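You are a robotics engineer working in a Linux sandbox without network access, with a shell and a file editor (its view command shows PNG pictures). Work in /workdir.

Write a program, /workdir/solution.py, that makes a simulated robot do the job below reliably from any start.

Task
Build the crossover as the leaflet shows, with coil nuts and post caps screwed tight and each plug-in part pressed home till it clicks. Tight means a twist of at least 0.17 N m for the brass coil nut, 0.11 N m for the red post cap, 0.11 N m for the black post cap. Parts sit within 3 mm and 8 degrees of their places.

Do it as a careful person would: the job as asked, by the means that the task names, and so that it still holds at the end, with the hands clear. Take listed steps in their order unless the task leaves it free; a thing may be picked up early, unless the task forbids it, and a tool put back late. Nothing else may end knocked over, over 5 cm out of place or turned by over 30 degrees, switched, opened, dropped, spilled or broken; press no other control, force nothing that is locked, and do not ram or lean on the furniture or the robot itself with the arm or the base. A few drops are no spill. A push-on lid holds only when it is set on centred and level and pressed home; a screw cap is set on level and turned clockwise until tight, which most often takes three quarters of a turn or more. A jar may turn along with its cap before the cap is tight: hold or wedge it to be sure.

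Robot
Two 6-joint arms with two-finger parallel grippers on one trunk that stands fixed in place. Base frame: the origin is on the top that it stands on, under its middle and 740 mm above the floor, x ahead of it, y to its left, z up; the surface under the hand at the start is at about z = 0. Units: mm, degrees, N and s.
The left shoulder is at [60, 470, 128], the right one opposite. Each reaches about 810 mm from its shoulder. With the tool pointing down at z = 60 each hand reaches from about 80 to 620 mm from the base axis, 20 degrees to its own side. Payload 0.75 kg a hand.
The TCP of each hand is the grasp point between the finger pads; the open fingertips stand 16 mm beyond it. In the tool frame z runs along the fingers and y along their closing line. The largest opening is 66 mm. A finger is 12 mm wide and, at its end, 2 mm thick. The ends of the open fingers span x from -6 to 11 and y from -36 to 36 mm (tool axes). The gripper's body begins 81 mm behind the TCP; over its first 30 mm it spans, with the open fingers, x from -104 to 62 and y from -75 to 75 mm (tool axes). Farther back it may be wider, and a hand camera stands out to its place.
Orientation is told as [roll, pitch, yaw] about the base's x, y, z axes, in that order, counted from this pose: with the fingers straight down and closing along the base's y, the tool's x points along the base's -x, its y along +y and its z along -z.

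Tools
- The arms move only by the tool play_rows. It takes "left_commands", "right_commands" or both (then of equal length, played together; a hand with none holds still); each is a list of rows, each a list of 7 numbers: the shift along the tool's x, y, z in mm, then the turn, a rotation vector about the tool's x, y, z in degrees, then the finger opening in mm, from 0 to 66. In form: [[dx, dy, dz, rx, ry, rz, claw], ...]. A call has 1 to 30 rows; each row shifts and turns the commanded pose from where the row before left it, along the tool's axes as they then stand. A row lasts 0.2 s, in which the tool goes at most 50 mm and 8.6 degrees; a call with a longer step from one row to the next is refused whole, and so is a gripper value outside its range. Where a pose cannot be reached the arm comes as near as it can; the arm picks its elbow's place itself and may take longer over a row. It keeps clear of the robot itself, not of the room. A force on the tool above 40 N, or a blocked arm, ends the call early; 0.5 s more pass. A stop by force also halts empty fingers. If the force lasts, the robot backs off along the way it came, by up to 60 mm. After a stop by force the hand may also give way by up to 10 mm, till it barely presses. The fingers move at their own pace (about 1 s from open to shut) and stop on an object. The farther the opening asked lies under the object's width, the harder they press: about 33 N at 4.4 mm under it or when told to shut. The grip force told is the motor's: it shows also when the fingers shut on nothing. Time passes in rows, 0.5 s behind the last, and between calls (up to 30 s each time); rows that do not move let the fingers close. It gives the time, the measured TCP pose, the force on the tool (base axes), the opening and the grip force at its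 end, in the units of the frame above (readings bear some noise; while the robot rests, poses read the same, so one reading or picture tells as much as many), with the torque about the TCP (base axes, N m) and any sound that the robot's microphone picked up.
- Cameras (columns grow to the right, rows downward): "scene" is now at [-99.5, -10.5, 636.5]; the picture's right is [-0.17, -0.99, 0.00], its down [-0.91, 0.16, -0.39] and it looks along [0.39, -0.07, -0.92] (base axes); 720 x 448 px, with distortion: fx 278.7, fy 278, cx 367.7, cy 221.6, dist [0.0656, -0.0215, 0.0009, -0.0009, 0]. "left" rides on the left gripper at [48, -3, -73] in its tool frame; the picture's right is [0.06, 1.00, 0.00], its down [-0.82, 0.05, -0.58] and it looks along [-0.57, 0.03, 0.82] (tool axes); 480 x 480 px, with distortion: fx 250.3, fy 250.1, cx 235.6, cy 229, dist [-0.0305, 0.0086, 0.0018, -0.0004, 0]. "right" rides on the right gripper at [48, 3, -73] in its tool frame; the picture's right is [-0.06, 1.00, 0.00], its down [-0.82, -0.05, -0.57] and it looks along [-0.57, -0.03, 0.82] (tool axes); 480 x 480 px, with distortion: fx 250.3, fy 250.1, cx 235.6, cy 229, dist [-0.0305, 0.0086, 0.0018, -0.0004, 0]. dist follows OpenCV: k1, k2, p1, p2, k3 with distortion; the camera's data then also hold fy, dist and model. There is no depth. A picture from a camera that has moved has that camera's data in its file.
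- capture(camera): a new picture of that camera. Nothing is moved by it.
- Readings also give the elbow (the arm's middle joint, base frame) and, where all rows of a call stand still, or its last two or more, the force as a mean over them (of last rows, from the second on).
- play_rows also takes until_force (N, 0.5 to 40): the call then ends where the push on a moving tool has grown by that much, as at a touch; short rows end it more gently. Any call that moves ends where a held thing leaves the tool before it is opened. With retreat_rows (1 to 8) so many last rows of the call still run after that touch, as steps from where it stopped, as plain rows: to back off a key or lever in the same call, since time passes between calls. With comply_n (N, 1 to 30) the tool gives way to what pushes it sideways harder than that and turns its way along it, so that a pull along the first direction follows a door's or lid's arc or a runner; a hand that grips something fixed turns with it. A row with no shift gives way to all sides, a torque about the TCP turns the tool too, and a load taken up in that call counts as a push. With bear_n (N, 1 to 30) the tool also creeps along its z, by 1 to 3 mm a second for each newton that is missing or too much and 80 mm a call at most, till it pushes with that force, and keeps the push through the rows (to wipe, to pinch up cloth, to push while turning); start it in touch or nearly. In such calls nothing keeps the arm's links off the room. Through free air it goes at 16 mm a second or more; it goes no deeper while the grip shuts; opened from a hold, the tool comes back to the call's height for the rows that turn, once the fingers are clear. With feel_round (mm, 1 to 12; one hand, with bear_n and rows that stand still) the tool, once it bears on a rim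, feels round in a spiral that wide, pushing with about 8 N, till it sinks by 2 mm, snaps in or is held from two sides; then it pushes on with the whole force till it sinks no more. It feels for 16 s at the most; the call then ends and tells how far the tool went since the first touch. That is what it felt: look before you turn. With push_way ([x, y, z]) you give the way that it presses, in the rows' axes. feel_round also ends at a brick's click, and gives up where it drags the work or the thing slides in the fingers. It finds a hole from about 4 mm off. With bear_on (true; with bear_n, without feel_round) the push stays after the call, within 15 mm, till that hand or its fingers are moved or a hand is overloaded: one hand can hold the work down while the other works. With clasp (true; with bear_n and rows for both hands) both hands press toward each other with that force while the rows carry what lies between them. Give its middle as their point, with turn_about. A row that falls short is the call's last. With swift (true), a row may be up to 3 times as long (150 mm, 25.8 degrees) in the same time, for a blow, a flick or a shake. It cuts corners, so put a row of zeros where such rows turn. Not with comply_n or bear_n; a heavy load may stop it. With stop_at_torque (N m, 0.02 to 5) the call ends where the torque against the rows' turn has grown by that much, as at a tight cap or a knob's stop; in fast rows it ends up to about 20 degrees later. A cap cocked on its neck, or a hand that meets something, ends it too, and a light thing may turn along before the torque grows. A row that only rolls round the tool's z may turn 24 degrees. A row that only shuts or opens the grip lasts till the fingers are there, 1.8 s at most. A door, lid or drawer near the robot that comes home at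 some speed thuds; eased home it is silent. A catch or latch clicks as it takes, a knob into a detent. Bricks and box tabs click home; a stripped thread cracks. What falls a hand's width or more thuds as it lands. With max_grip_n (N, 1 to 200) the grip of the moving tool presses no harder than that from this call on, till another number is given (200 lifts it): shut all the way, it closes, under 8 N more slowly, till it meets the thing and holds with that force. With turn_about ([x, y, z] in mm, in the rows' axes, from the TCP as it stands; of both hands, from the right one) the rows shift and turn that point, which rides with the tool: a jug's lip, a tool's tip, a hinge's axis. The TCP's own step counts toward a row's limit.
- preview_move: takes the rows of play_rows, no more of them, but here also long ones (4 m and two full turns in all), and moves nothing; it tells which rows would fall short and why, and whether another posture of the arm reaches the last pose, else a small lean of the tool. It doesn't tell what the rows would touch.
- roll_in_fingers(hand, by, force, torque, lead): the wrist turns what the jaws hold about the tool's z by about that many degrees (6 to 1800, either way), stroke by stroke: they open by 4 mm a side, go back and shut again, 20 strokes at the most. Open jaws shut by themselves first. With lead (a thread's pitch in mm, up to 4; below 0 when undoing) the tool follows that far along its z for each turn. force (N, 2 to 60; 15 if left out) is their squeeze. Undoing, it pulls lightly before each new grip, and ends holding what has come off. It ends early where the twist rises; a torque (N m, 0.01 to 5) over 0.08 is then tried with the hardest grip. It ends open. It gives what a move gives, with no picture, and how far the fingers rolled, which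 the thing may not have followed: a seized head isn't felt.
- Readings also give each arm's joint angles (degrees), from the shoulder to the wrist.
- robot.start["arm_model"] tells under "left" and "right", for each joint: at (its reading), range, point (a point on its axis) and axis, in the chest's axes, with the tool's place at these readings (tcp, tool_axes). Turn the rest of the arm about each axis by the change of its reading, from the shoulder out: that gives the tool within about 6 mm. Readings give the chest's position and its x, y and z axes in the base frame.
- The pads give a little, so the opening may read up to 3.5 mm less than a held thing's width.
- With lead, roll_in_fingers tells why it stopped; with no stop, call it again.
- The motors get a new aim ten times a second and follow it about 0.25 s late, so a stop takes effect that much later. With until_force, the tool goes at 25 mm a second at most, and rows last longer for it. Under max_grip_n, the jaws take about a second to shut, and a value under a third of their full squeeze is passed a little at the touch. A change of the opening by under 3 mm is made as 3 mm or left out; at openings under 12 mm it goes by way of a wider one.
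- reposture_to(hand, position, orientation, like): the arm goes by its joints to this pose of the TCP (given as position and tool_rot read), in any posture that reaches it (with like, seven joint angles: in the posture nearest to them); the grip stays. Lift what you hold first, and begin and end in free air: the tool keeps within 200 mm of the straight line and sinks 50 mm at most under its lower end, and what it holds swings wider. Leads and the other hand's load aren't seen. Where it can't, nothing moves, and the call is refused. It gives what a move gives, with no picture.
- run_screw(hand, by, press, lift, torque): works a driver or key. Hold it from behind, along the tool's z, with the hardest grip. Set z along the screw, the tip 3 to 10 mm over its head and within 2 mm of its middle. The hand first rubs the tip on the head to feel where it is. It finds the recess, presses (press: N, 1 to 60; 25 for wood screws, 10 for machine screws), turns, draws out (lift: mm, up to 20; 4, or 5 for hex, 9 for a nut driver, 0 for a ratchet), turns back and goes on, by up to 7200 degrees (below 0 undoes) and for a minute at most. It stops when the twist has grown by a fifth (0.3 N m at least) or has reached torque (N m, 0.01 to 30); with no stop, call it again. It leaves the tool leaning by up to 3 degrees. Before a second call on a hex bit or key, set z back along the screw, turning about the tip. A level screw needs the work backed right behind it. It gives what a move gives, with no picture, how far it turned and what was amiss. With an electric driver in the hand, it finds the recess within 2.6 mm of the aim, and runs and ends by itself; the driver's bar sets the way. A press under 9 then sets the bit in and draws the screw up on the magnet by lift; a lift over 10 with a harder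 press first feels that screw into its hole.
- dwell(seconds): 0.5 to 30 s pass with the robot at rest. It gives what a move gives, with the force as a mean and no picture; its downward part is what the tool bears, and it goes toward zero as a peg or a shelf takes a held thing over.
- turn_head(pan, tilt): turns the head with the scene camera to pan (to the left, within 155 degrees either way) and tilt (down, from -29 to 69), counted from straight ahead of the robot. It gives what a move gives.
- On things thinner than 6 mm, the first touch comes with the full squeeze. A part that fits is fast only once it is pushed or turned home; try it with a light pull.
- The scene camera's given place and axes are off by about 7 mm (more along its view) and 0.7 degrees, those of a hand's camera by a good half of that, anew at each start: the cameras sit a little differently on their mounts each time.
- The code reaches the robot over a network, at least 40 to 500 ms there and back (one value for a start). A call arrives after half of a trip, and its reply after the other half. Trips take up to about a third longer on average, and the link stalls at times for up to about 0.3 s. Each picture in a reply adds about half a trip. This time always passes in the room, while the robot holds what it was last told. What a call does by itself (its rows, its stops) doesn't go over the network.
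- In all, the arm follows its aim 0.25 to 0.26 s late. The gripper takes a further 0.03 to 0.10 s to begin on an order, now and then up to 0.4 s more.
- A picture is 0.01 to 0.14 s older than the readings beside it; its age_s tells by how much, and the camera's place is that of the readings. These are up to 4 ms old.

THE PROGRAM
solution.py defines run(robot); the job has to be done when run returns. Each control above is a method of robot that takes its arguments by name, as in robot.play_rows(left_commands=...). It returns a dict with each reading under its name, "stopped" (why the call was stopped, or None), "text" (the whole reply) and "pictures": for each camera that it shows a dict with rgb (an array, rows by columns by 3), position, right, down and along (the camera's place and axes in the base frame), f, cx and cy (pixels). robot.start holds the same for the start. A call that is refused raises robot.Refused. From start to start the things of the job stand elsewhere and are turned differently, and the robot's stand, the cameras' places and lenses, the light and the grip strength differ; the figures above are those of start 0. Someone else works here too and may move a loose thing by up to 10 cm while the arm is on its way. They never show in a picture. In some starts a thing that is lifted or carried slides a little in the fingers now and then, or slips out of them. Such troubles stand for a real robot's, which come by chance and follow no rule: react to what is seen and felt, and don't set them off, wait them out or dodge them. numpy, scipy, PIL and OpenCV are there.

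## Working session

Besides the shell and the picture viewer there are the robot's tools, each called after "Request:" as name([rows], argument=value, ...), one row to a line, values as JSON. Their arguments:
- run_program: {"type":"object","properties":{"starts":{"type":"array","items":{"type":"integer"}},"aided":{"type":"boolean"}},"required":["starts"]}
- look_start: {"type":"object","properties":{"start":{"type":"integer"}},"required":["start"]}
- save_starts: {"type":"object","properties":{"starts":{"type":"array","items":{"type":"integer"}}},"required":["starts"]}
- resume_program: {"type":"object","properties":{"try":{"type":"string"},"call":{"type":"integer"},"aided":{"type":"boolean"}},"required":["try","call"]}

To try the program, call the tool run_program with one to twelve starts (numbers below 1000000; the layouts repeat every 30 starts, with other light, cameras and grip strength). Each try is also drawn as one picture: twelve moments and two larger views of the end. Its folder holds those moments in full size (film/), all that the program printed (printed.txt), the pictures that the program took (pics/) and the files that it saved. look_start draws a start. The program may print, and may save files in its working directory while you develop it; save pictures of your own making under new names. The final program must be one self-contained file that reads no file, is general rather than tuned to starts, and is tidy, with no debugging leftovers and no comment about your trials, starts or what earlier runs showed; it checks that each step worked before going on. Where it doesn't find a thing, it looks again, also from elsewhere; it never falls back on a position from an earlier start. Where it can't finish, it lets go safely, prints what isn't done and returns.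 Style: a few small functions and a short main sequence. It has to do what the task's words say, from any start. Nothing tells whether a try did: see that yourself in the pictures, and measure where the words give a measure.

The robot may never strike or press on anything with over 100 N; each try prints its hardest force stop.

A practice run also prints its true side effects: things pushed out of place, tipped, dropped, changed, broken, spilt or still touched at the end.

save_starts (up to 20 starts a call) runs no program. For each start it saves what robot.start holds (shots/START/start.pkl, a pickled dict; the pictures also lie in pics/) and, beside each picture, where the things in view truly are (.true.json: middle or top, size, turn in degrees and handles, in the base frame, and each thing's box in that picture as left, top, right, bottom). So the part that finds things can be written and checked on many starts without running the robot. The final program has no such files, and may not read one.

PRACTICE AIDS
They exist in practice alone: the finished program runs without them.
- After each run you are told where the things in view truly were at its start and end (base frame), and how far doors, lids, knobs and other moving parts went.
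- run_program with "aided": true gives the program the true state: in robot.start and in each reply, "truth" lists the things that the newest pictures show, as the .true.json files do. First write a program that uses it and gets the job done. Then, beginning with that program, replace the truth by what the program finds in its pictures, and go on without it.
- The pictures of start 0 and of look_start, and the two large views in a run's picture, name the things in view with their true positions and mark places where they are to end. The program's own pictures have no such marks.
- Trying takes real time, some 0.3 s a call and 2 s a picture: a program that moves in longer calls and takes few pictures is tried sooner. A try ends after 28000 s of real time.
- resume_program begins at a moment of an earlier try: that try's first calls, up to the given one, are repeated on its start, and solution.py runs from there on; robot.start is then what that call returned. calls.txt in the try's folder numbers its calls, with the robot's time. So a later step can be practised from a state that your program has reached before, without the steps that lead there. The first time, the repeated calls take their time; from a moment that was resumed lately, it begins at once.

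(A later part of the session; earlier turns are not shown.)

Request:
run_program(starts=[421,432,433,434,436,439,441,442,443,445,447,448])

```text
start 421: the program ran to its end; ended at 1025 s after 591 calls; force stops 0; side effects: none; picture: runs/053_start421/film.png
truly, at the start (base frame, mm): large coil middle [364.0, 341.0, 18.0], turned -89.0 degrees; small coil middle [367.0, 253.0, 15.0], turned -89.0 degrees; brass coil nut middle [293.0, 337.0, 12.0], turned -89.0 degrees; brass coil nut middle [294.0, 257.0, 12.0], turned -89.0 degrees; blue plug-in capacitor middle [348.0, -268.0, 37.0], turned -79.0 degrees; red capacitor middle [226.0, -292.0, 32.0], turned -79.0 degrees; yellow capacitor middle [287.0, -280.0, 27.0], turned -79.0 degrees; white resistor middle [333.0, -190.0, 25.0], turned -79.0 degrees; green resistor middle [211.0, -214.0, 24.0], turned -79.0 degrees; orange fuse middle [272.0, -202.0, 27.0], turned -79.0 degrees; red post cap middle [234.0, 255.0, 15.0], turned -89.0 degrees; black post cap middle [233.0, 335.0, 15.0], turned -89.0 degrees; grey parts tray middle [280.0, -241.0, 10.0], turned -79.0 degrees; blue parts tray middle [305.0, 297.0, 7.0], turned -89.0 degrees; crossover board middle [290.0, 25.0, 29.0], turned -90.0 degrees; crossover leaflet middle [551.0, 27.0, 133.0], turned -90.0 degrees
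truly, at the end (base frame, mm): large coil middle [324.0, 114.0, 35.0], turned -89.0 degrees; small coil middle [323.0, -65.0, 32.0], turned -83.0 degrees; brass coil nut middle [325.0, 114.0, 54.0], turned -108.0 degrees; brass coil nut middle [324.0, -64.0, 48.0], turned -105.0 degrees; blue plug-in capacitor middle [340.0, 48.0, 40.0], turned -90.0 degrees; red capacitor middle [340.0, -4.0, 35.0], turned -90.0 degrees; yellow capacitor middle [288.0, 48.0, 30.0], turned -90.0 degrees; white resistor middle [288.0, -4.0, 28.0], turned -90.0 degrees; green resistor middle [236.0, -4.0, 27.0], turned -90.0 degrees; orange fuse middle [236.0, -64.0, 29.0], turned -90.0 degrees; red post cap middle [237.0, 131.0, 40.0], turned -89.0 degrees; black post cap middle [237.0, 74.0, 40.0], turned -89.0 degrees; blue parts tray middle [306.0, 297.0, 7.0], turned -89.0 degrees; grey parts tray middle [280.0, -241.0, 10.0], turned -79.0 degrees; red grille cloth middle [386.0, 507.0, 21.0], its own corners [[403.0, 596.0, 1.0], [467.0, 499.0, 1.0], [287.0, 453.0, 1.0], [318.0, 501.0, 37.0]], 23% lying open; crossover board middle [288.0, 26.0, 29.0], turned -90.0 degrees
The crossover is built.

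start 432: the program ran to its end; ended at 829 s after 488 calls; force stops 0; side effects: none; picture: runs/053_start432/film.png
truly, at the start (base frame, mm): large coil middle [350.0, 327.0, 18.0], turned -90.0 degrees; small coil middle [350.0, 239.0, 15.0], turned -90.0 degrees; brass coil nut middle [278.0, 325.0, 12.0], turned -90.0 degrees; brass coil nut middle [278.0, 245.0, 12.0], turned -90.0 degrees; blue plug-in capacitor middle [345.0, -304.0, 37.0], turned -104.0 degrees; red capacitor middle [225.0, -275.0, 32.0], turned -104.0 degrees; yellow capacitor middle [285.0, -290.0, 27.0], turned -104.0 degrees; white resistor middle [364.0, -226.0, 25.0], turned -104.0 degrees; green resistor middle [243.0, -197.0, 24.0], turned -104.0 degrees; orange fuse middle [304.0, -212.0, 27.0], turned -104.0 degrees; red post cap middle [218.0, 245.0, 15.0], turned -90.0 degrees; black post cap middle [218.0, 325.0, 15.0], turned -90.0 degrees; grey parts tray middle [294.0, -251.0, 10.0], turned -104.0 degrees; crossover board middle [290.0, 25.0, 29.0], turned -90.0 degrees; crossover leaflet middle [544.0, 48.0, 133.0], turned -91.0 degrees; blue parts tray middle [290.0, 285.0, 7.0], turned -90.0 degrees
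truly, at the end (base frame, mm): large coil middle [326.0, 113.0, 35.0], turned -94.0 degrees; small coil middle [326.0, -66.0, 32.0], turned -90.0 degrees; brass coil nut middle [326.0, 113.0, 56.0], turned -113.0 degrees; brass coil nut middle [326.0, 113.0, 69.0], turned 0.0 degrees; blue plug-in capacitor middle [345.0, -304.0, 37.0], turned -104.0 degrees; red capacitor middle [225.0, -275.0, 32.0], turned -104.0 degrees; yellow capacitor middle [285.0, -290.0, 27.0], turned -104.0 degrees; white resistor middle [364.0, -226.0, 25.0], turned -104.0 degrees; green resistor middle [243.0, -197.0, 24.0], turned -104.0 degrees; orange fuse middle [304.0, -212.0, 27.0], turned -104.0 degrees; red post cap middle [218.0, 245.0, 15.0], turned -90.0 degrees; black post cap middle [218.0, 325.0, 15.0], turned -90.0 degrees; grey parts tray middle [294.0, -251.0, 10.0], turned -104.0 degrees; blue parts tray middle [290.0, 285.0, 7.0], turned -90.0 degrees; red grille cloth middle [386.0, 507.0, 21.0], its own corners [[403.0, 596.0, 1.0], [467.0, 499.0, 1.0], [287.0, 453.0, 1.0], [318.0, 501.0, 37.0]], 23% lying open; crossover board middle [290.0, 25.0, 29.0], turned -90.0 degrees
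A step went wrong: the brass coil nut is not on L1.
A step went wrong: the brass coil nut is not on L1.
A step went wrong: the brass coil nut is not on L1.
A step went wrong: the brass coil nut is not on L1.
A step went wrong: the brass coil nut is not on L1.
A step went wrong: the brass coil nut is not on L1.
A step went wrong: the brass coil nut is not on L1.
A step went wrong: the brass coil nut is not on L1.
A step went wrong: the brass coil nut is not on L1.
A step went wrong: the brass coil nut is not on L1.
Stopped: the brass coil nut could not be fitted. Not done: brass coil nut on L1, brass coil nut on L2, red post cap on IN+, black post cap on IN-, blue plug-in capacitor on C1, red capacitor on C2, yellow capacitor on C3, white resistor on R1, green resistor on R2, orange fuse on F1

start 433: the program ran to its end; ended at 1150 s after 606 calls; force stops 0; side effects: none; picture: runs/053_start433/film.png
truly, at the start (base frame, mm): large coil middle [348.0, 328.0, 18.0], turned -92.0 degrees; small coil middle [345.0, 240.0, 15.0], turned -92.0 degrees; brass coil nut middle [276.0, 328.0, 12.0], turned -92.0 degrees; brass coil nut middle [273.0, 248.0, 12.0], turned -92.0 degrees; blue plug-in capacitor middle [332.0, -306.0, 37.0], turned -96.0 degrees; red capacitor middle [209.0, -293.0, 32.0], turned -96.0 degrees; yellow capacitor middle [270.0, -300.0, 27.0], turned -96.0 degrees; white resistor middle [341.0, -227.0, 25.0], turned -96.0 degrees; green resistor middle [217.0, -213.0, 24.0], turned -96.0 degrees; orange fuse middle [279.0, -220.0, 27.0], turned -96.0 degrees; red post cap middle [213.0, 250.0, 15.0], turned -92.0 degrees; black post cap middle [216.0, 330.0, 15.0], turned -92.0 degrees; crossover board middle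 [290.0, 25.0, 29.0], turned -90.0 degrees; grey parts tray middle [275.0, -260.0, 10.0], turned -96.0 degrees; blue parts tray middle [286.0, 287.0, 7.0], turned -92.0 degrees; crossover leaflet middle [547.0, 55.0, 133.0], turned -92.0 degrees
truly, at the end (base frame, mm): large coil middle [324.0, 114.0, 35.0], turned -92.0 degrees; small coil middle [324.0, -65.0, 32.0], turned -92.0 degrees; brass coil nut middle [325.0, 114.0, 54.0], turned -113.0 degrees; brass coil nut middle [324.0, -64.0, 48.0], turned -111.0 degrees; blue plug-in capacitor middle [340.0, 47.0, 40.0], turned -90.0 degrees; red capacitor middle [340.0, -5.0, 35.0], turned -90.0 degrees; yellow capacitor middle [288.0, 48.0, 30.0], turned -90.0 degrees; white resistor middle [288.0, -5.0, 28.0], turned -90.0 degrees; green resistor middle [236.0, -5.0, 27.0], turned -90.0 degrees; orange fuse middle [236.0, -65.0, 29.0], turned -90.0 degrees; red post cap middle [237.0, 131.0, 40.0], turned -92.0 degrees; black post cap middle [237.0, 74.0, 40.0], turned -92.0 degrees; grey parts tray middle [276.0, -259.0, 10.0], turned -96.0 degrees; blue parts tray middle [286.0, 287.0, 7.0], turned -92.0 degrees; red grille cloth middle [386.0, 507.0, 21.0], its own corners [[403.0, 596.0, 1.0], [467.0, 500.0, 1.0], [287.0, 453.0, 1.0], [317.0, 501.0, 37.0]], 23% lying open; crossover board middle [288.0, 26.0, 29.0], turned -90.0 degrees
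The crossover is built.

start 434: the program ran to its end; ended at 1928 s after 1001 calls; force stops 0; side effects: none; picture: runs/053_start434/film.png
truly, at the start (base frame, mm): large coil middle [398.0, 290.0, 18.0], turned -84.0 degrees; small coil middle [407.0, 202.0, 15.0], turned -84.0 degrees; brass coil nut middle [327.0, 280.0, 12.0], turned -84.0 degrees; brass coil nut middle [335.0, 201.0, 12.0], turned -84.0 degrees; blue plug-in capacitor middle [403.0, -346.0, 37.0], turned -94.0 degrees; red capacitor middle [279.0, -339.0, 32.0], turned -94.0 degrees; yellow capacitor middle [341.0, -343.0, 27.0], turned -94.0 degrees; white resistor middle [408.0, -267.0, 25.0], turned -94.0 degrees; green resistor middle [285.0, -259.0, 24.0], turned -94.0 degrees; orange fuse middle [346.0, -263.0, 27.0], turned -94.0 degrees; red post cap middle [276.0, 194.0, 15.0], turned -84.0 degrees; black post cap middle [267.0, 274.0, 15.0], turned -84.0 degrees; blue parts tray middle [343.0, 242.0, 7.0], turned -84.0 degrees; crossover board middle [340.0, -25.0, 29.0], turned -90.0 degrees; grey parts tray middle [344.0, -303.0, 10.0], turned -94.0 degrees; crossover leaflet middle [602.0, -56.0, 133.0], turned -89.0 degrees
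truly, at the end (base frame, mm): large coil middle [375.0, 63.0, 35.0], turned -85.0 degrees; small coil middle [374.0, -116.0, 32.0], turned -83.0 degrees; brass coil nut middle [374.0, -115.0, 48.0], turned -137.0 degrees; brass coil nut middle [376.0, 62.0, 54.0], turned -102.0 degrees; blue plug-in capacitor middle [391.0, -4.0, 40.0], turned -91.0 degrees; red capacitor middle [391.0, -56.0, 35.0], turned -91.0 degrees; yellow capacitor middle [339.0, -3.0, 30.0], turned -91.0 degrees; white resistor middle [339.0, -55.0, 28.0], turned -91.0 degrees; green resistor middle [287.0, -55.0, 27.0], turned -91.0 degrees; orange fuse middle [286.0, -115.0, 30.0], turned -91.0 degrees; red post cap middle [288.0, 80.0, 40.0], turned -84.0 degrees; black post cap middle [287.0, 23.0, 40.0], turned -84.0 degrees; grey parts tray middle [344.0, -303.0, 10.0], turned -94.0 degrees; blue parts tray middle [343.0, 242.0, 7.0], turned -84.0 degrees; red grille cloth middle [436.0, 457.0, 21.0], its own corners [[453.0, 546.0, 1.0], [517.0, 450.0, 1.0], [337.0, 403.0, 1.0], [367.0, 451.0, 37.0]], 23% lying open; crossover board middle [339.0, -25.0, 29.0], turned -91.0 degrees
A step went wrong: stopped in row 8 (left hand): the held thing left the tool; the commanded pose is now the measured one.
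A step went wrong: the brass coil nut is no longer where it was.
A step went wrong: the brass coil nut on L2 does not get tight.
The crossover is built.

start 436: the program ran to its end; ended at 1219 s after 548 calls; force stops 0; side effects: none; picture: runs/053_start436/film.png
truly, at the start (base frame, mm): large coil middle [400.0, 327.0, 18.0], turned -90.0 degrees; small coil middle [400.0, 239.0, 15.0], turned -90.0 degrees; brass coil nut middle [328.0, 325.0, 12.0], turned -90.0 degrees; brass coil nut middle [328.0, 245.0, 12.0], turned -90.0 degrees; blue plug-in capacitor middle [387.0, -287.0, 37.0], turned -93.0 degrees; red capacitor middle [263.0, -281.0, 32.0], turned -93.0 degrees; yellow capacitor middle [325.0, -284.0, 27.0], turned -93.0 degrees; white resistor middle [390.0, -207.0, 25.0], turned -93.0 degrees; green resistor middle [266.0, -201.0, 24.0], turned -93.0 degrees; orange fuse middle [328.0, -204.0, 27.0], turned -93.0 degrees; red post cap middle [268.0, 245.0, 15.0], turned -90.0 degrees; black post cap middle [268.0, 325.0, 15.0], turned -90.0 degrees; crossover board middle [340.0, 25.0, 29.0], turned -90.0 degrees; grey parts tray middle [327.0, -244.0, 10.0], turned -93.0 degrees; blue parts tray middle [340.0, 285.0, 7.0], turned -90.0 degrees; crossover leaflet middle [601.0, 71.0, 133.0], turned -86.0 degrees
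truly, at the end (base frame, mm): large coil middle [375.0, 114.0, 35.0], turned -93.0 degrees; small coil middle [375.0, -65.0, 32.0], turned -90.0 degrees; brass coil nut middle [375.0, 114.0, 54.0], turned -109.0 degrees; brass coil nut middle [376.0, -64.0, 48.0], turned -109.0 degrees; blue plug-in capacitor middle [391.0, 48.0, 40.0], turned -90.0 degrees; white resistor middle [340.0, -4.0, 28.0], turned -90.0 degrees; green resistor middle [288.0, -4.0, 27.0], turned -90.0 degrees; orange fuse middle [288.0, -65.0, 30.0], turned -90.0 degrees; red post cap middle [287.0, 131.0, 40.0], turned -89.0 degrees; black post cap middle [287.0, 74.0, 40.0], turned -90.0 degrees; grey parts tray middle [327.0, -244.0, 10.0], turned -93.0 degrees; blue parts tray middle [340.0, 285.0, 7.0], turned -90.0 degrees; red grille cloth middle [436.0, 507.0, 21.0], its own corners [[453.0, 596.0, 1.0], [517.0, 500.0, 1.0], [337.0, 453.0, 1.0], [367.0, 501.0, 37.0]], 23% lying open; crossover board middle [339.0, 26.0, 29.0], turned -90.0 degrees; address label middle [375.0, 515.0, -155.0], turned -90.0 degrees; crossover leaflet middle [601.0, 71.0, 133.0], turned -86.0 degrees
The crossover is built.

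start 439: the program ran to its end; ended at 1048 s after 594 calls; force stops 0; side effects: none; picture: runs/053_start439/film.png
truly, at the start (base frame, mm): large coil middle [368.0, 326.0, 18.0], turned -94.0 degrees; small coil middle [362.0, 238.0, 15.0], turned -94.0 degrees; brass coil nut middle [296.0, 328.0, 12.0], turned -94.0 degrees; brass coil nut middle [291.0, 249.0, 12.0], turned -94.0 degrees; blue plug-in capacitor middle [331.0, -326.0, 37.0], turned -106.0 degrees; red capacitor middle [212.0, -291.0, 32.0], turned -106.0 degrees; yellow capacitor middle [271.0, -309.0, 27.0], turned -106.0 degrees; white resistor middle [353.0, -250.0, 25.0], turned -106.0 degrees; green resistor middle [234.0, -215.0, 24.0], turned -106.0 degrees; orange fuse middle [294.0, -232.0, 27.0], turned -106.0 degrees; red post cap middle [231.0, 253.0, 15.0], turned -94.0 degrees; black post cap middle [236.0, 332.0, 15.0], turned -94.0 degrees; crossover board middle [290.0, 25.0, 29.0], turned -90.0 degrees; blue parts tray middle [305.0, 288.0, 7.0], turned -94.0 degrees; grey parts tray middle [283.0, -270.0, 10.0], turned -106.0 degrees; crossover leaflet middle [556.0, 72.0, 133.0], turned -90.0 degrees
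truly, at the end (base frame, mm): large coil middle [324.0, 114.0, 35.0], turned -94.0 degrees; small coil middle [324.0, -64.0, 32.0], turned -98.0 degrees; brass coil nut middle [324.0, 114.0, 54.0], turned -114.0 degrees; brass coil nut middle [325.0, -64.0, 48.0], turned -113.0 degrees; blue plug-in capacitor middle [340.0, 48.0, 40.0], turned -90.0 degrees; red capacitor middle [340.0, -4.0, 35.0], turned -90.0 degrees; yellow capacitor middle [288.0, 48.0, 30.0], turned -90.0 degrees; white resistor middle [288.0, -4.0, 28.0], turned -90.0 degrees; green resistor middle [236.0, -5.0, 27.0], turned -90.0 degrees; orange fuse middle [237.0, -65.0, 29.0], turned -90.0 degrees; red post cap middle [236.0, 131.0, 40.0], turned -93.0 degrees; black post cap middle [236.0, 74.0, 40.0], turned -94.0 degrees; grey parts tray middle [283.0, -270.0, 10.0], turned -106.0 degrees; blue parts tray middle [305.0, 288.0, 7.0], turned -94.0 degrees; red grille cloth middle [386.0, 507.0, 21.0], its own corners [[403.0, 596.0, 1.0], [467.0, 500.0, 1.0], [287.0, 453.0, 1.0], [317.0, 501.0, 37.0]], 23% lying open; crossover board middle [288.0, 26.0, 29.0], turned -90.0 degrees
The crossover is built.

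start 441: the program ran to its end; ended at 1125 s after 597 calls; force stops 0; side effects: none; picture: runs/053_start441/film.png
truly, at the start (base frame, mm): large coil middle [408.0, 293.0, 18.0], turned -90.0 degrees; small coil middle [409.0, 205.0, 15.0], turned -90.0 degrees; brass coil nut middle [336.0, 291.0, 12.0], turned -90.0 degrees; brass coil nut middle [337.0, 211.0, 12.0], turned -90.0 degrees; blue plug-in capacitor middle [393.0, -319.0, 37.0], turned -89.0 degrees; red capacitor middle [269.0, -322.0, 32.0], turned -89.0 degrees; yellow capacitor middle [331.0, -321.0, 27.0], turned -89.0 degrees; white resistor middle [391.0, -239.0, 25.0], turned -89.0 degrees; green resistor middle [267.0, -242.0, 24.0], turned -89.0 degrees; orange fuse middle [329.0, -241.0, 27.0], turned -89.0 degrees; red post cap middle [277.0, 210.0, 15.0], turned -90.0 degrees; black post cap middle [276.0, 290.0, 15.0], turned -90.0 degrees; blue parts tray middle [349.0, 251.0, 7.0], turned -90.0 degrees; crossover board middle [340.0, -25.0, 29.0], turned -90.0 degrees; grey parts tray middle [330.0, -281.0, 10.0], turned -89.0 degrees; crossover leaflet middle [597.0, 40.0, 133.0], turned -95.0 degrees
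truly, at the end (base frame, mm): large coil middle [375.0, 64.0, 35.0], turned -90.0 degrees; small coil middle [375.0, -115.0, 32.0], turned -90.0 degrees; brass coil nut middle [375.0, 64.0, 54.0], turned -109.0 degrees; brass coil nut middle [375.0, -114.0, 48.0], turned -104.0 degrees; blue plug-in capacitor middle [391.0, -2.0, 40.0], turned -90.0 degrees; red capacitor middle [391.0, -55.0, 35.0], turned -90.0 degrees; yellow capacitor middle [339.0, -2.0, 30.0], turned -90.0 degrees; white resistor middle [339.0, -54.0, 28.0], turned -90.0 degrees; green resistor middle [287.0, -54.0, 27.0], turned -90.0 degrees; orange fuse middle [287.0, -115.0, 29.0], turned -90.0 degrees; red post cap middle [287.0, 81.0, 40.0], turned -90.0 degrees; black post cap middle [287.0, 24.0, 40.0], turned -90.0 degrees; grey parts tray middle [331.0, -280.0, 10.0], turned -89.0 degrees; blue parts tray middle [349.0, 251.0, 7.0], turned -90.0 degrees; red grille cloth middle [436.0, 457.0, 21.0], its own corners [[453.0, 546.0, 1.0], [517.0, 450.0, 1.0], [337.0, 403.0, 1.0], [367.0, 451.0, 37.0]], 23% lying open; crossover board middle [339.0, -24.0, 29.0], turned -90.0 degrees
The crossover is built.

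start 442: the program ran to its end; ended at 1161 s after 642 calls; force stops 0; side effects: none; picture: runs/053_start442/film.png
truly, at the start (base frame, mm): large coil middle [350.0, 227.0, 18.0], turned -90.0 degrees; small coil middle [350.0, 139.0, 15.0], turned -90.0 degrees; brass coil nut middle [278.0, 225.0, 12.0], turned -90.0 degrees; brass coil nut middle [278.0, 145.0, 12.0], turned -90.0 degrees; blue plug-in capacitor middle [345.0, -388.0, 37.0], turned -92.0 degrees; red capacitor middle [221.0, -384.0, 32.0], turned -92.0 degrees; yellow capacitor middle [283.0, -386.0, 27.0], turned -92.0 degrees; white resistor middle [347.0, -308.0, 25.0], turned -92.0 degrees; green resistor middle [224.0, -304.0, 24.0], turned -92.0 degrees; orange fuse middle [285.0, -306.0, 27.0], turned -92.0 degrees; red post cap middle [218.0, 145.0, 15.0], turned -90.0 degrees; black post cap middle [218.0, 225.0, 15.0], turned -90.0 degrees; crossover board middle [290.0, -75.0, 29.0], turned -90.0 degrees; grey parts tray middle [284.0, -346.0, 10.0], turned -92.0 degrees; blue parts tray middle [290.0, 185.0, 7.0], turned -90.0 degrees; crossover leaflet middle [548.0, -161.0, 133.0], turned -90.0 degrees
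truly, at the end (base frame, mm): large coil middle [327.0, 13.0, 35.0], turned -91.0 degrees; small coil middle [325.0, -165.0, 32.0], turned -92.0 degrees; brass coil nut middle [326.0, 14.0, 54.0], turned -107.0 degrees; brass coil nut middle [325.0, -164.0, 48.0], turned -112.0 degrees; blue plug-in capacitor middle [342.0, -53.0, 40.0], turned -90.0 degrees; red capacitor middle [341.0, -105.0, 35.0], turned -90.0 degrees; yellow capacitor middle [290.0, -52.0, 30.0], turned -90.0 degrees; white resistor middle [289.0, -104.0, 28.0], turned -90.0 degrees; green resistor middle [237.0, -104.0, 27.0], turned -90.0 degrees; orange fuse middle [237.0, -164.0, 30.0], turned -90.0 degrees; red post cap middle [238.0, 31.0, 40.0], turned -90.0 degrees; black post cap middle [238.0, -26.0, 40.0], turned -90.0 degrees; grey parts tray middle [284.0, -346.0, 10.0], turned -92.0 degrees; blue parts tray middle [290.0, 185.0, 7.0], turned -90.0 degrees; red grille cloth middle [386.0, 407.0, 21.0], its own corners [[403.0, 496.0, 1.0], [467.0, 399.0, 1.0], [287.0, 353.0, 1.0], [318.0, 401.0, 37.0]], 23% lying open; crossover board middle [290.0, -74.0, 29.0], turned -90.0 degrees
A step went wrong: stopped in row 9 (right hand): the held thing left the tool; the commanded pose is now the measured one.
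The crossover is built.

start 443: the program ran to its end; ended at 989 s after 574 calls; force stops 0; side effects: none; picture: runs/053_start443/film.png
truly, at the start (base frame, mm): large coil middle [367.0, 337.0, 18.0], turned -91.0 degrees; small coil middle [365.0, 249.0, 15.0], turned -91.0 degrees; brass coil nut middle [295.0, 336.0, 12.0], turned -91.0 degrees; brass coil nut middle [293.0, 256.0, 12.0], turned -91.0 degrees; blue plug-in capacitor middle [337.0, -318.0, 37.0], turned -104.0 degrees; red capacitor middle [217.0, -289.0, 32.0], turned -104.0 degrees; yellow capacitor middle [277.0, -304.0, 27.0], turned -104.0 degrees; white resistor middle [357.0, -241.0, 25.0], turned -104.0 degrees; green resistor middle [236.0, -211.0, 24.0], turned -104.0 degrees; orange fuse middle [296.0, -226.0, 27.0], turned -104.0 degrees; red post cap middle [233.0, 258.0, 15.0], turned -91.0 degrees; black post cap middle [235.0, 338.0, 15.0], turned -91.0 degrees; crossover leaflet middle [554.0, 144.0, 133.0], turned -88.0 degrees; grey parts tray middle [287.0, -265.0, 10.0], turned -104.0 degrees; blue parts tray middle [306.0, 296.0, 7.0], turned -91.0 degrees; crossover board middle [290.0, 25.0, 29.0], turned -90.0 degrees
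truly, at the end (base frame, mm): large coil middle [324.0, 114.0, 35.0], turned -92.0 degrees; small coil middle [324.0, -64.0, 32.0], turned -92.0 degrees; brass coil nut middle [325.0, 114.0, 54.0], turned -111.0 degrees; brass coil nut middle [324.0, -64.0, 48.0], turned -106.0 degrees; blue plug-in capacitor middle [340.0, 48.0, 40.0], turned -90.0 degrees; red capacitor middle [340.0, -4.0, 35.0], turned -90.0 degrees; yellow capacitor middle [288.0, 48.0, 30.0], turned -90.0 degrees; white resistor middle [288.0, -4.0, 28.0], turned -90.0 degrees; green resistor middle [236.0, -4.0, 27.0], turned -90.0 degrees; orange fuse middle [236.0, -64.0, 30.0], turned -90.0 degrees; red post cap middle [237.0, 131.0, 40.0], turned -91.0 degrees; black post cap middle [236.0, 74.0, 40.0], turned -91.0 degrees; grey parts tray middle [287.0, -265.0, 10.0], turned -104.0 degrees; blue parts tray middle [306.0, 296.0, 7.0], turned -91.0 degrees; red grille cloth middle [386.0, 507.0, 21.0], its own corners [[403.0, 596.0, 1.0], [467.0, 499.0, 1.0], [287.0, 453.0, 1.0], [318.0, 501.0, 37.0]], 23% lying open; crossover board middle [288.0, 26.0, 29.0], turned -90.0 degrees
The crossover is built.

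start 445: the program ran to its end; ended at 1042 s after 604 calls; force stops 0; side effects: none; picture: runs/053_start445/film.png
truly, at the start (base frame, mm): large coil middle [319.0, 341.0, 18.0], turned -86.0 degrees; small coil middle [325.0, 253.0, 15.0], turned -86.0 degrees; brass coil nut middle [248.0, 334.0, 12.0], turned -86.0 degrees; brass coil nut middle [253.0, 254.0, 12.0], turned -86.0 degrees; blue plug-in capacitor middle [281.0, -275.0, 37.0], turned -90.0 degrees; red capacitor middle [157.0, -275.0, 32.0], turned -90.0 degrees; yellow capacitor middle [219.0, -275.0, 27.0], turned -90.0 degrees; white resistor middle [281.0, -195.0, 25.0], turned -90.0 degrees; green resistor middle [157.0, -195.0, 24.0], turned -90.0 degrees; orange fuse middle [219.0, -195.0, 27.0], turned -90.0 degrees; red post cap middle [193.0, 250.0, 15.0], turned -86.0 degrees; black post cap middle [188.0, 330.0, 15.0], turned -86.0 degrees; crossover board middle [240.0, 25.0, 29.0], turned -90.0 degrees; crossover leaflet middle [511.0, 28.0, 133.0], turned -90.0 degrees; grey parts tray middle [219.0, -235.0, 10.0], turned -90.0 degrees; blue parts tray middle [262.0, 295.0, 7.0], turned -86.0 degrees
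truly, at the end (base frame, mm): large coil middle [271.0, 116.0, 35.0], turned -86.0 degrees; small coil middle [273.0, -63.0, 32.0], turned -86.0 degrees; brass coil nut middle [272.0, 115.0, 54.0], turned -99.0 degrees; brass coil nut middle [273.0, -63.0, 48.0], turned -103.0 degrees; blue plug-in capacitor middle [288.0, 50.0, 40.0], turned -90.0 degrees; red capacitor middle [288.0, -3.0, 35.0], turned -90.0 degrees; yellow capacitor middle [236.0, 49.0, 30.0], turned -90.0 degrees; white resistor middle [236.0, -3.0, 28.0], turned -90.0 degrees; green resistor middle [184.0, -4.0, 27.0], turned -90.0 degrees; orange fuse middle [185.0, -64.0, 30.0], turned -90.0 degrees; red post cap middle [184.0, 132.0, 40.0], turned -153.0 degrees; black post cap middle [184.0, 75.0, 40.0], turned -85.0 degrees; blue parts tray middle [263.0, 294.0, 7.0], turned -86.0 degrees; grey parts tray middle [219.0, -235.0, 10.0], turned -90.0 degrees; red grille cloth middle [336.0, 507.0, 21.0], its own corners [[353.0, 596.0, 1.0], [417.0, 499.0, 1.0], [237.0, 453.0, 1.0], [268.0, 501.0, 37.0]], 23% lying open; crossover board middle [236.0, 27.0, 29.0], turned -90.0 degrees
The crossover is built.

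start 447: the program ran to its end; ended at 1043 s after 615 calls; force stops 0; side effects: none; picture: runs/053_start447/film.png
truly, at the start (base frame, mm): large coil middle [326.0, 278.0, 18.0], turned -90.0 degrees; small coil middle [326.0, 190.0, 15.0], turned -90.0 degrees; brass coil nut middle [254.0, 276.0, 12.0], turned -90.0 degrees; brass coil nut middle [254.0, 196.0, 12.0], turned -90.0 degrees; blue plug-in capacitor middle [309.0, -313.0, 37.0], turned -83.0 degrees; red capacitor middle [186.0, -329.0, 32.0], turned -83.0 degrees; yellow capacitor middle [247.0, -321.0, 27.0], turned -83.0 degrees; white resistor middle [299.0, -234.0, 25.0], turned -83.0 degrees; green resistor middle [176.0, -249.0, 24.0], turned -83.0 degrees; orange fuse middle [237.0, -241.0, 27.0], turned -83.0 degrees; red post cap middle [194.0, 196.0, 15.0], turned -90.0 degrees; black post cap middle [194.0, 276.0, 15.0], turned -90.0 degrees; blue parts tray middle [266.0, 236.0, 7.0], turned -90.0 degrees; grey parts tray middle [242.0, -281.0, 10.0], turned -83.0 degrees; crossover board middle [240.0, -25.0, 29.0], turned -90.0 degrees; crossover leaflet middle [508.0, -32.0, 133.0], turned -91.0 degrees
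truly, at the end (base frame, mm): large coil middle [276.0, 64.0, 35.0], turned -90.0 degrees; small coil middle [274.0, -115.0, 32.0], turned -90.0 degrees; brass coil nut middle [275.0, 63.0, 54.0], turned -109.0 degrees; brass coil nut middle [275.0, -115.0, 48.0], turned -106.0 degrees; blue plug-in capacitor middle [291.0, -3.0, 40.0], turned -90.0 degrees; red capacitor middle [291.0, -55.0, 35.0], turned -90.0 degrees; yellow capacitor middle [239.0, -3.0, 30.0], turned -90.0 degrees; white resistor middle [239.0, -55.0, 28.0], turned -90.0 degrees; green resistor middle [187.0, -55.0, 27.0], turned -90.0 degrees; orange fuse middle [187.0, -115.0, 30.0], turned -90.0 degrees; red post cap middle [187.0, 81.0, 40.0], turned -90.0 degrees; black post cap middle [187.0, 24.0, 40.0], turned -90.0 degrees; blue parts tray middle [266.0, 236.0, 7.0], turned -90.0 degrees; grey parts tray middle [243.0, -279.0, 10.0], turned -83.0 degrees; red grille cloth middle [336.0, 457.0, 21.0], its own corners [[353.0, 546.0, 1.0], [417.0, 449.0, 1.0], [237.0, 403.0, 1.0], [268.0, 451.0, 37.0]], 23% lying open; crossover board middle [239.0, -24.0, 29.0], turned -90.0 degrees
The crossover is built.

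start 448: the program ran to its end; ended at 1083 s after 578 calls; force stops 0; side effects: none; picture: runs/053_start448/film.png
truly, at the start (base frame, mm): large coil middle [350.0, 327.0, 18.0], turned -90.0 degrees; small coil middle [350.0, 239.0, 15.0], turned -90.0 degrees; brass coil nut middle [278.0, 325.0, 12.0], turned -90.0 degrees; brass coil nut middle [278.0, 245.0, 12.0], turned -90.0 degrees; blue plug-in capacitor middle [350.0, -302.0, 37.0], turned -93.0 degrees; red capacitor middle [226.0, -295.0, 32.0], turned -93.0 degrees; yellow capacitor middle [288.0, -299.0, 27.0], turned -93.0 degrees; white resistor middle [355.0, -222.0, 25.0], turned -93.0 degrees; green resistor middle [231.0, -216.0, 24.0], turned -93.0 degrees; orange fuse middle [293.0, -219.0, 27.0], turned -93.0 degrees; black post cap middle [218.0, 325.0, 15.0], turned -90.0 degrees; blue parts tray middle [290.0, 285.0, 7.0], turned -90.0 degrees; crossover board middle [290.0, 25.0, 29.0], turned -90.0 degrees; grey parts tray middle [290.0, -259.0, 10.0], turned -93.0 degrees; crossover leaflet middle [548.0, 0.0, 133.0], turned -94.0 degrees; red grille cloth middle [386.0, 507.0, 21.0], its own corners [[403.0, 596.0, 1.0], [467.0, 500.0, 1.0], [287.0, 453.0, 1.0], [317.0, 501.0, 37.0]], 23% lying open
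truly, at the end (base frame, mm): large coil middle [325.0, 113.0, 35.0], turned -90.0 degrees; small coil middle [324.0, -65.0, 32.0], turned -90.0 degrees; brass coil nut middle [325.0, 113.0, 54.0], turned -111.0 degrees; brass coil nut middle [324.0, -65.0, 48.0], turned -109.0 degrees; blue plug-in capacitor middle [341.0, 47.0, 40.0], turned -90.0 degrees; red capacitor middle [341.0, -5.0, 35.0], turned -90.0 degrees; yellow capacitor middle [289.0, 47.0, 30.0], turned -90.0 degrees; orange fuse middle [236.0, -65.0, 30.0], turned -90.0 degrees; red post cap middle [237.0, 131.0, 40.0], turned -90.0 degrees; black post cap middle [237.0, 74.0, 40.0], turned -90.0 degrees; blue parts tray middle [290.0, 285.0, 7.0], turned -90.0 degrees; grey parts tray middle [291.0, -259.0, 10.0], turned -93.0 degrees; red grille cloth middle [386.0, 507.0, 21.0], its own corners [[403.0, 596.0, 1.0], [467.0, 500.0, 1.0], [287.0, 453.0, 1.0], [317.0, 501.0, 37.0]], 23% lying open; crossover board middle [289.0, 26.0, 29.0], turned -90.0 degrees; address label middle [325.0, 515.0, -155.0], turned -90.0 degrees; crossover leaflet middle [548.0, 0.0, 133.0], turned -94.0 degrees
The crossover is built.
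```

```bash
cd /workdir; ls; ls runs/053_start432; ls runs/053_start432/pics | head -100; cat runs/053_start432/printed.txt | head -50
```

```text
dev
pics
runs
shots
solution.py
start0
calls.txt
film
film.png
pics
printed.txt
solution.py
000_left.json
000_left.png
000_right.json
000_right.png
000_scene.json
000_scene.png
004_left.json
004_left.png
006_left.json
006_left.png
009_left.json
009_left.png
011_left.json
011_left.png
014_left.json
014_left.png
016_left.json
016_left.png
019_left.json
019_left.png
023_right.json
023_right.png
025_right.json
025_right.png
028_right.json
028_right.png
030_right.json
030_right.png
033_right.json
033_right.png
035_right.json
035_right.png
040_left.json
040_left.png
042_left.json
042_left.png
045_left.json
045_left.png
048_left.json
048_left.png
054_left.json
054_left.png
056_left.json
056_left.png
074_left.json
074_left.png
076_left.json
076_left.png
078_left.json
078_left.png
081_left.json
081_left.png
086_left.json
086_left.png
102_right.json
102_right.png
107_right.json
107_right.png
114_right.json
114_right.png
119_right.json
119_right.png
121_right.json
121_right.png
141_left.json
141_left.png
143_left.json
143_left.png
145_left.json
145_left.png
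147_left.json
147_left.png
152_left.json
152_left.png
154_left.json
154_left.png
164_left.json
164_left.png
172_left.json
172_left.png
175_left.json
175_left.png
177_left.json
177_left.png
179_left.json
179_left.png
181_left.json
181_left.png
183_left.json
183_left.png
186_left.json
186_left.png
188_left.json
188_left.png
190_left.json
190_left.png
192_left.json
192_left.png
194_left.json
194_left.png
A step went wrong: the brass coil nut is not on L1.
A step went wrong: the brass coil nut is not on L1.
A step went wrong: the brass coil nut is not on L1.
A step went wrong: the brass coil nut is not on L1.
A step went wrong: the brass coil nut is not on L1.
A step went wrong: the brass coil nut is not on L1.
A step went wrong: the brass coil nut is not on L1.
A step went wrong: the brass coil nut is not on L1.
A step went wrong: the brass coil nut is not on L1.
A step went wrong: the brass coil nut is not on L1.
Stopped: the brass coil nut could not be fitted. Not done: brass coil nut on L1, brass coil nut on L2, red post cap on IN+, black post cap on IN-, blue plug-in capacitor on C1, red capacitor on C2, yellow capacitor on C3, white resistor on R1, green resistor on R2, orange fuse on F1
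```

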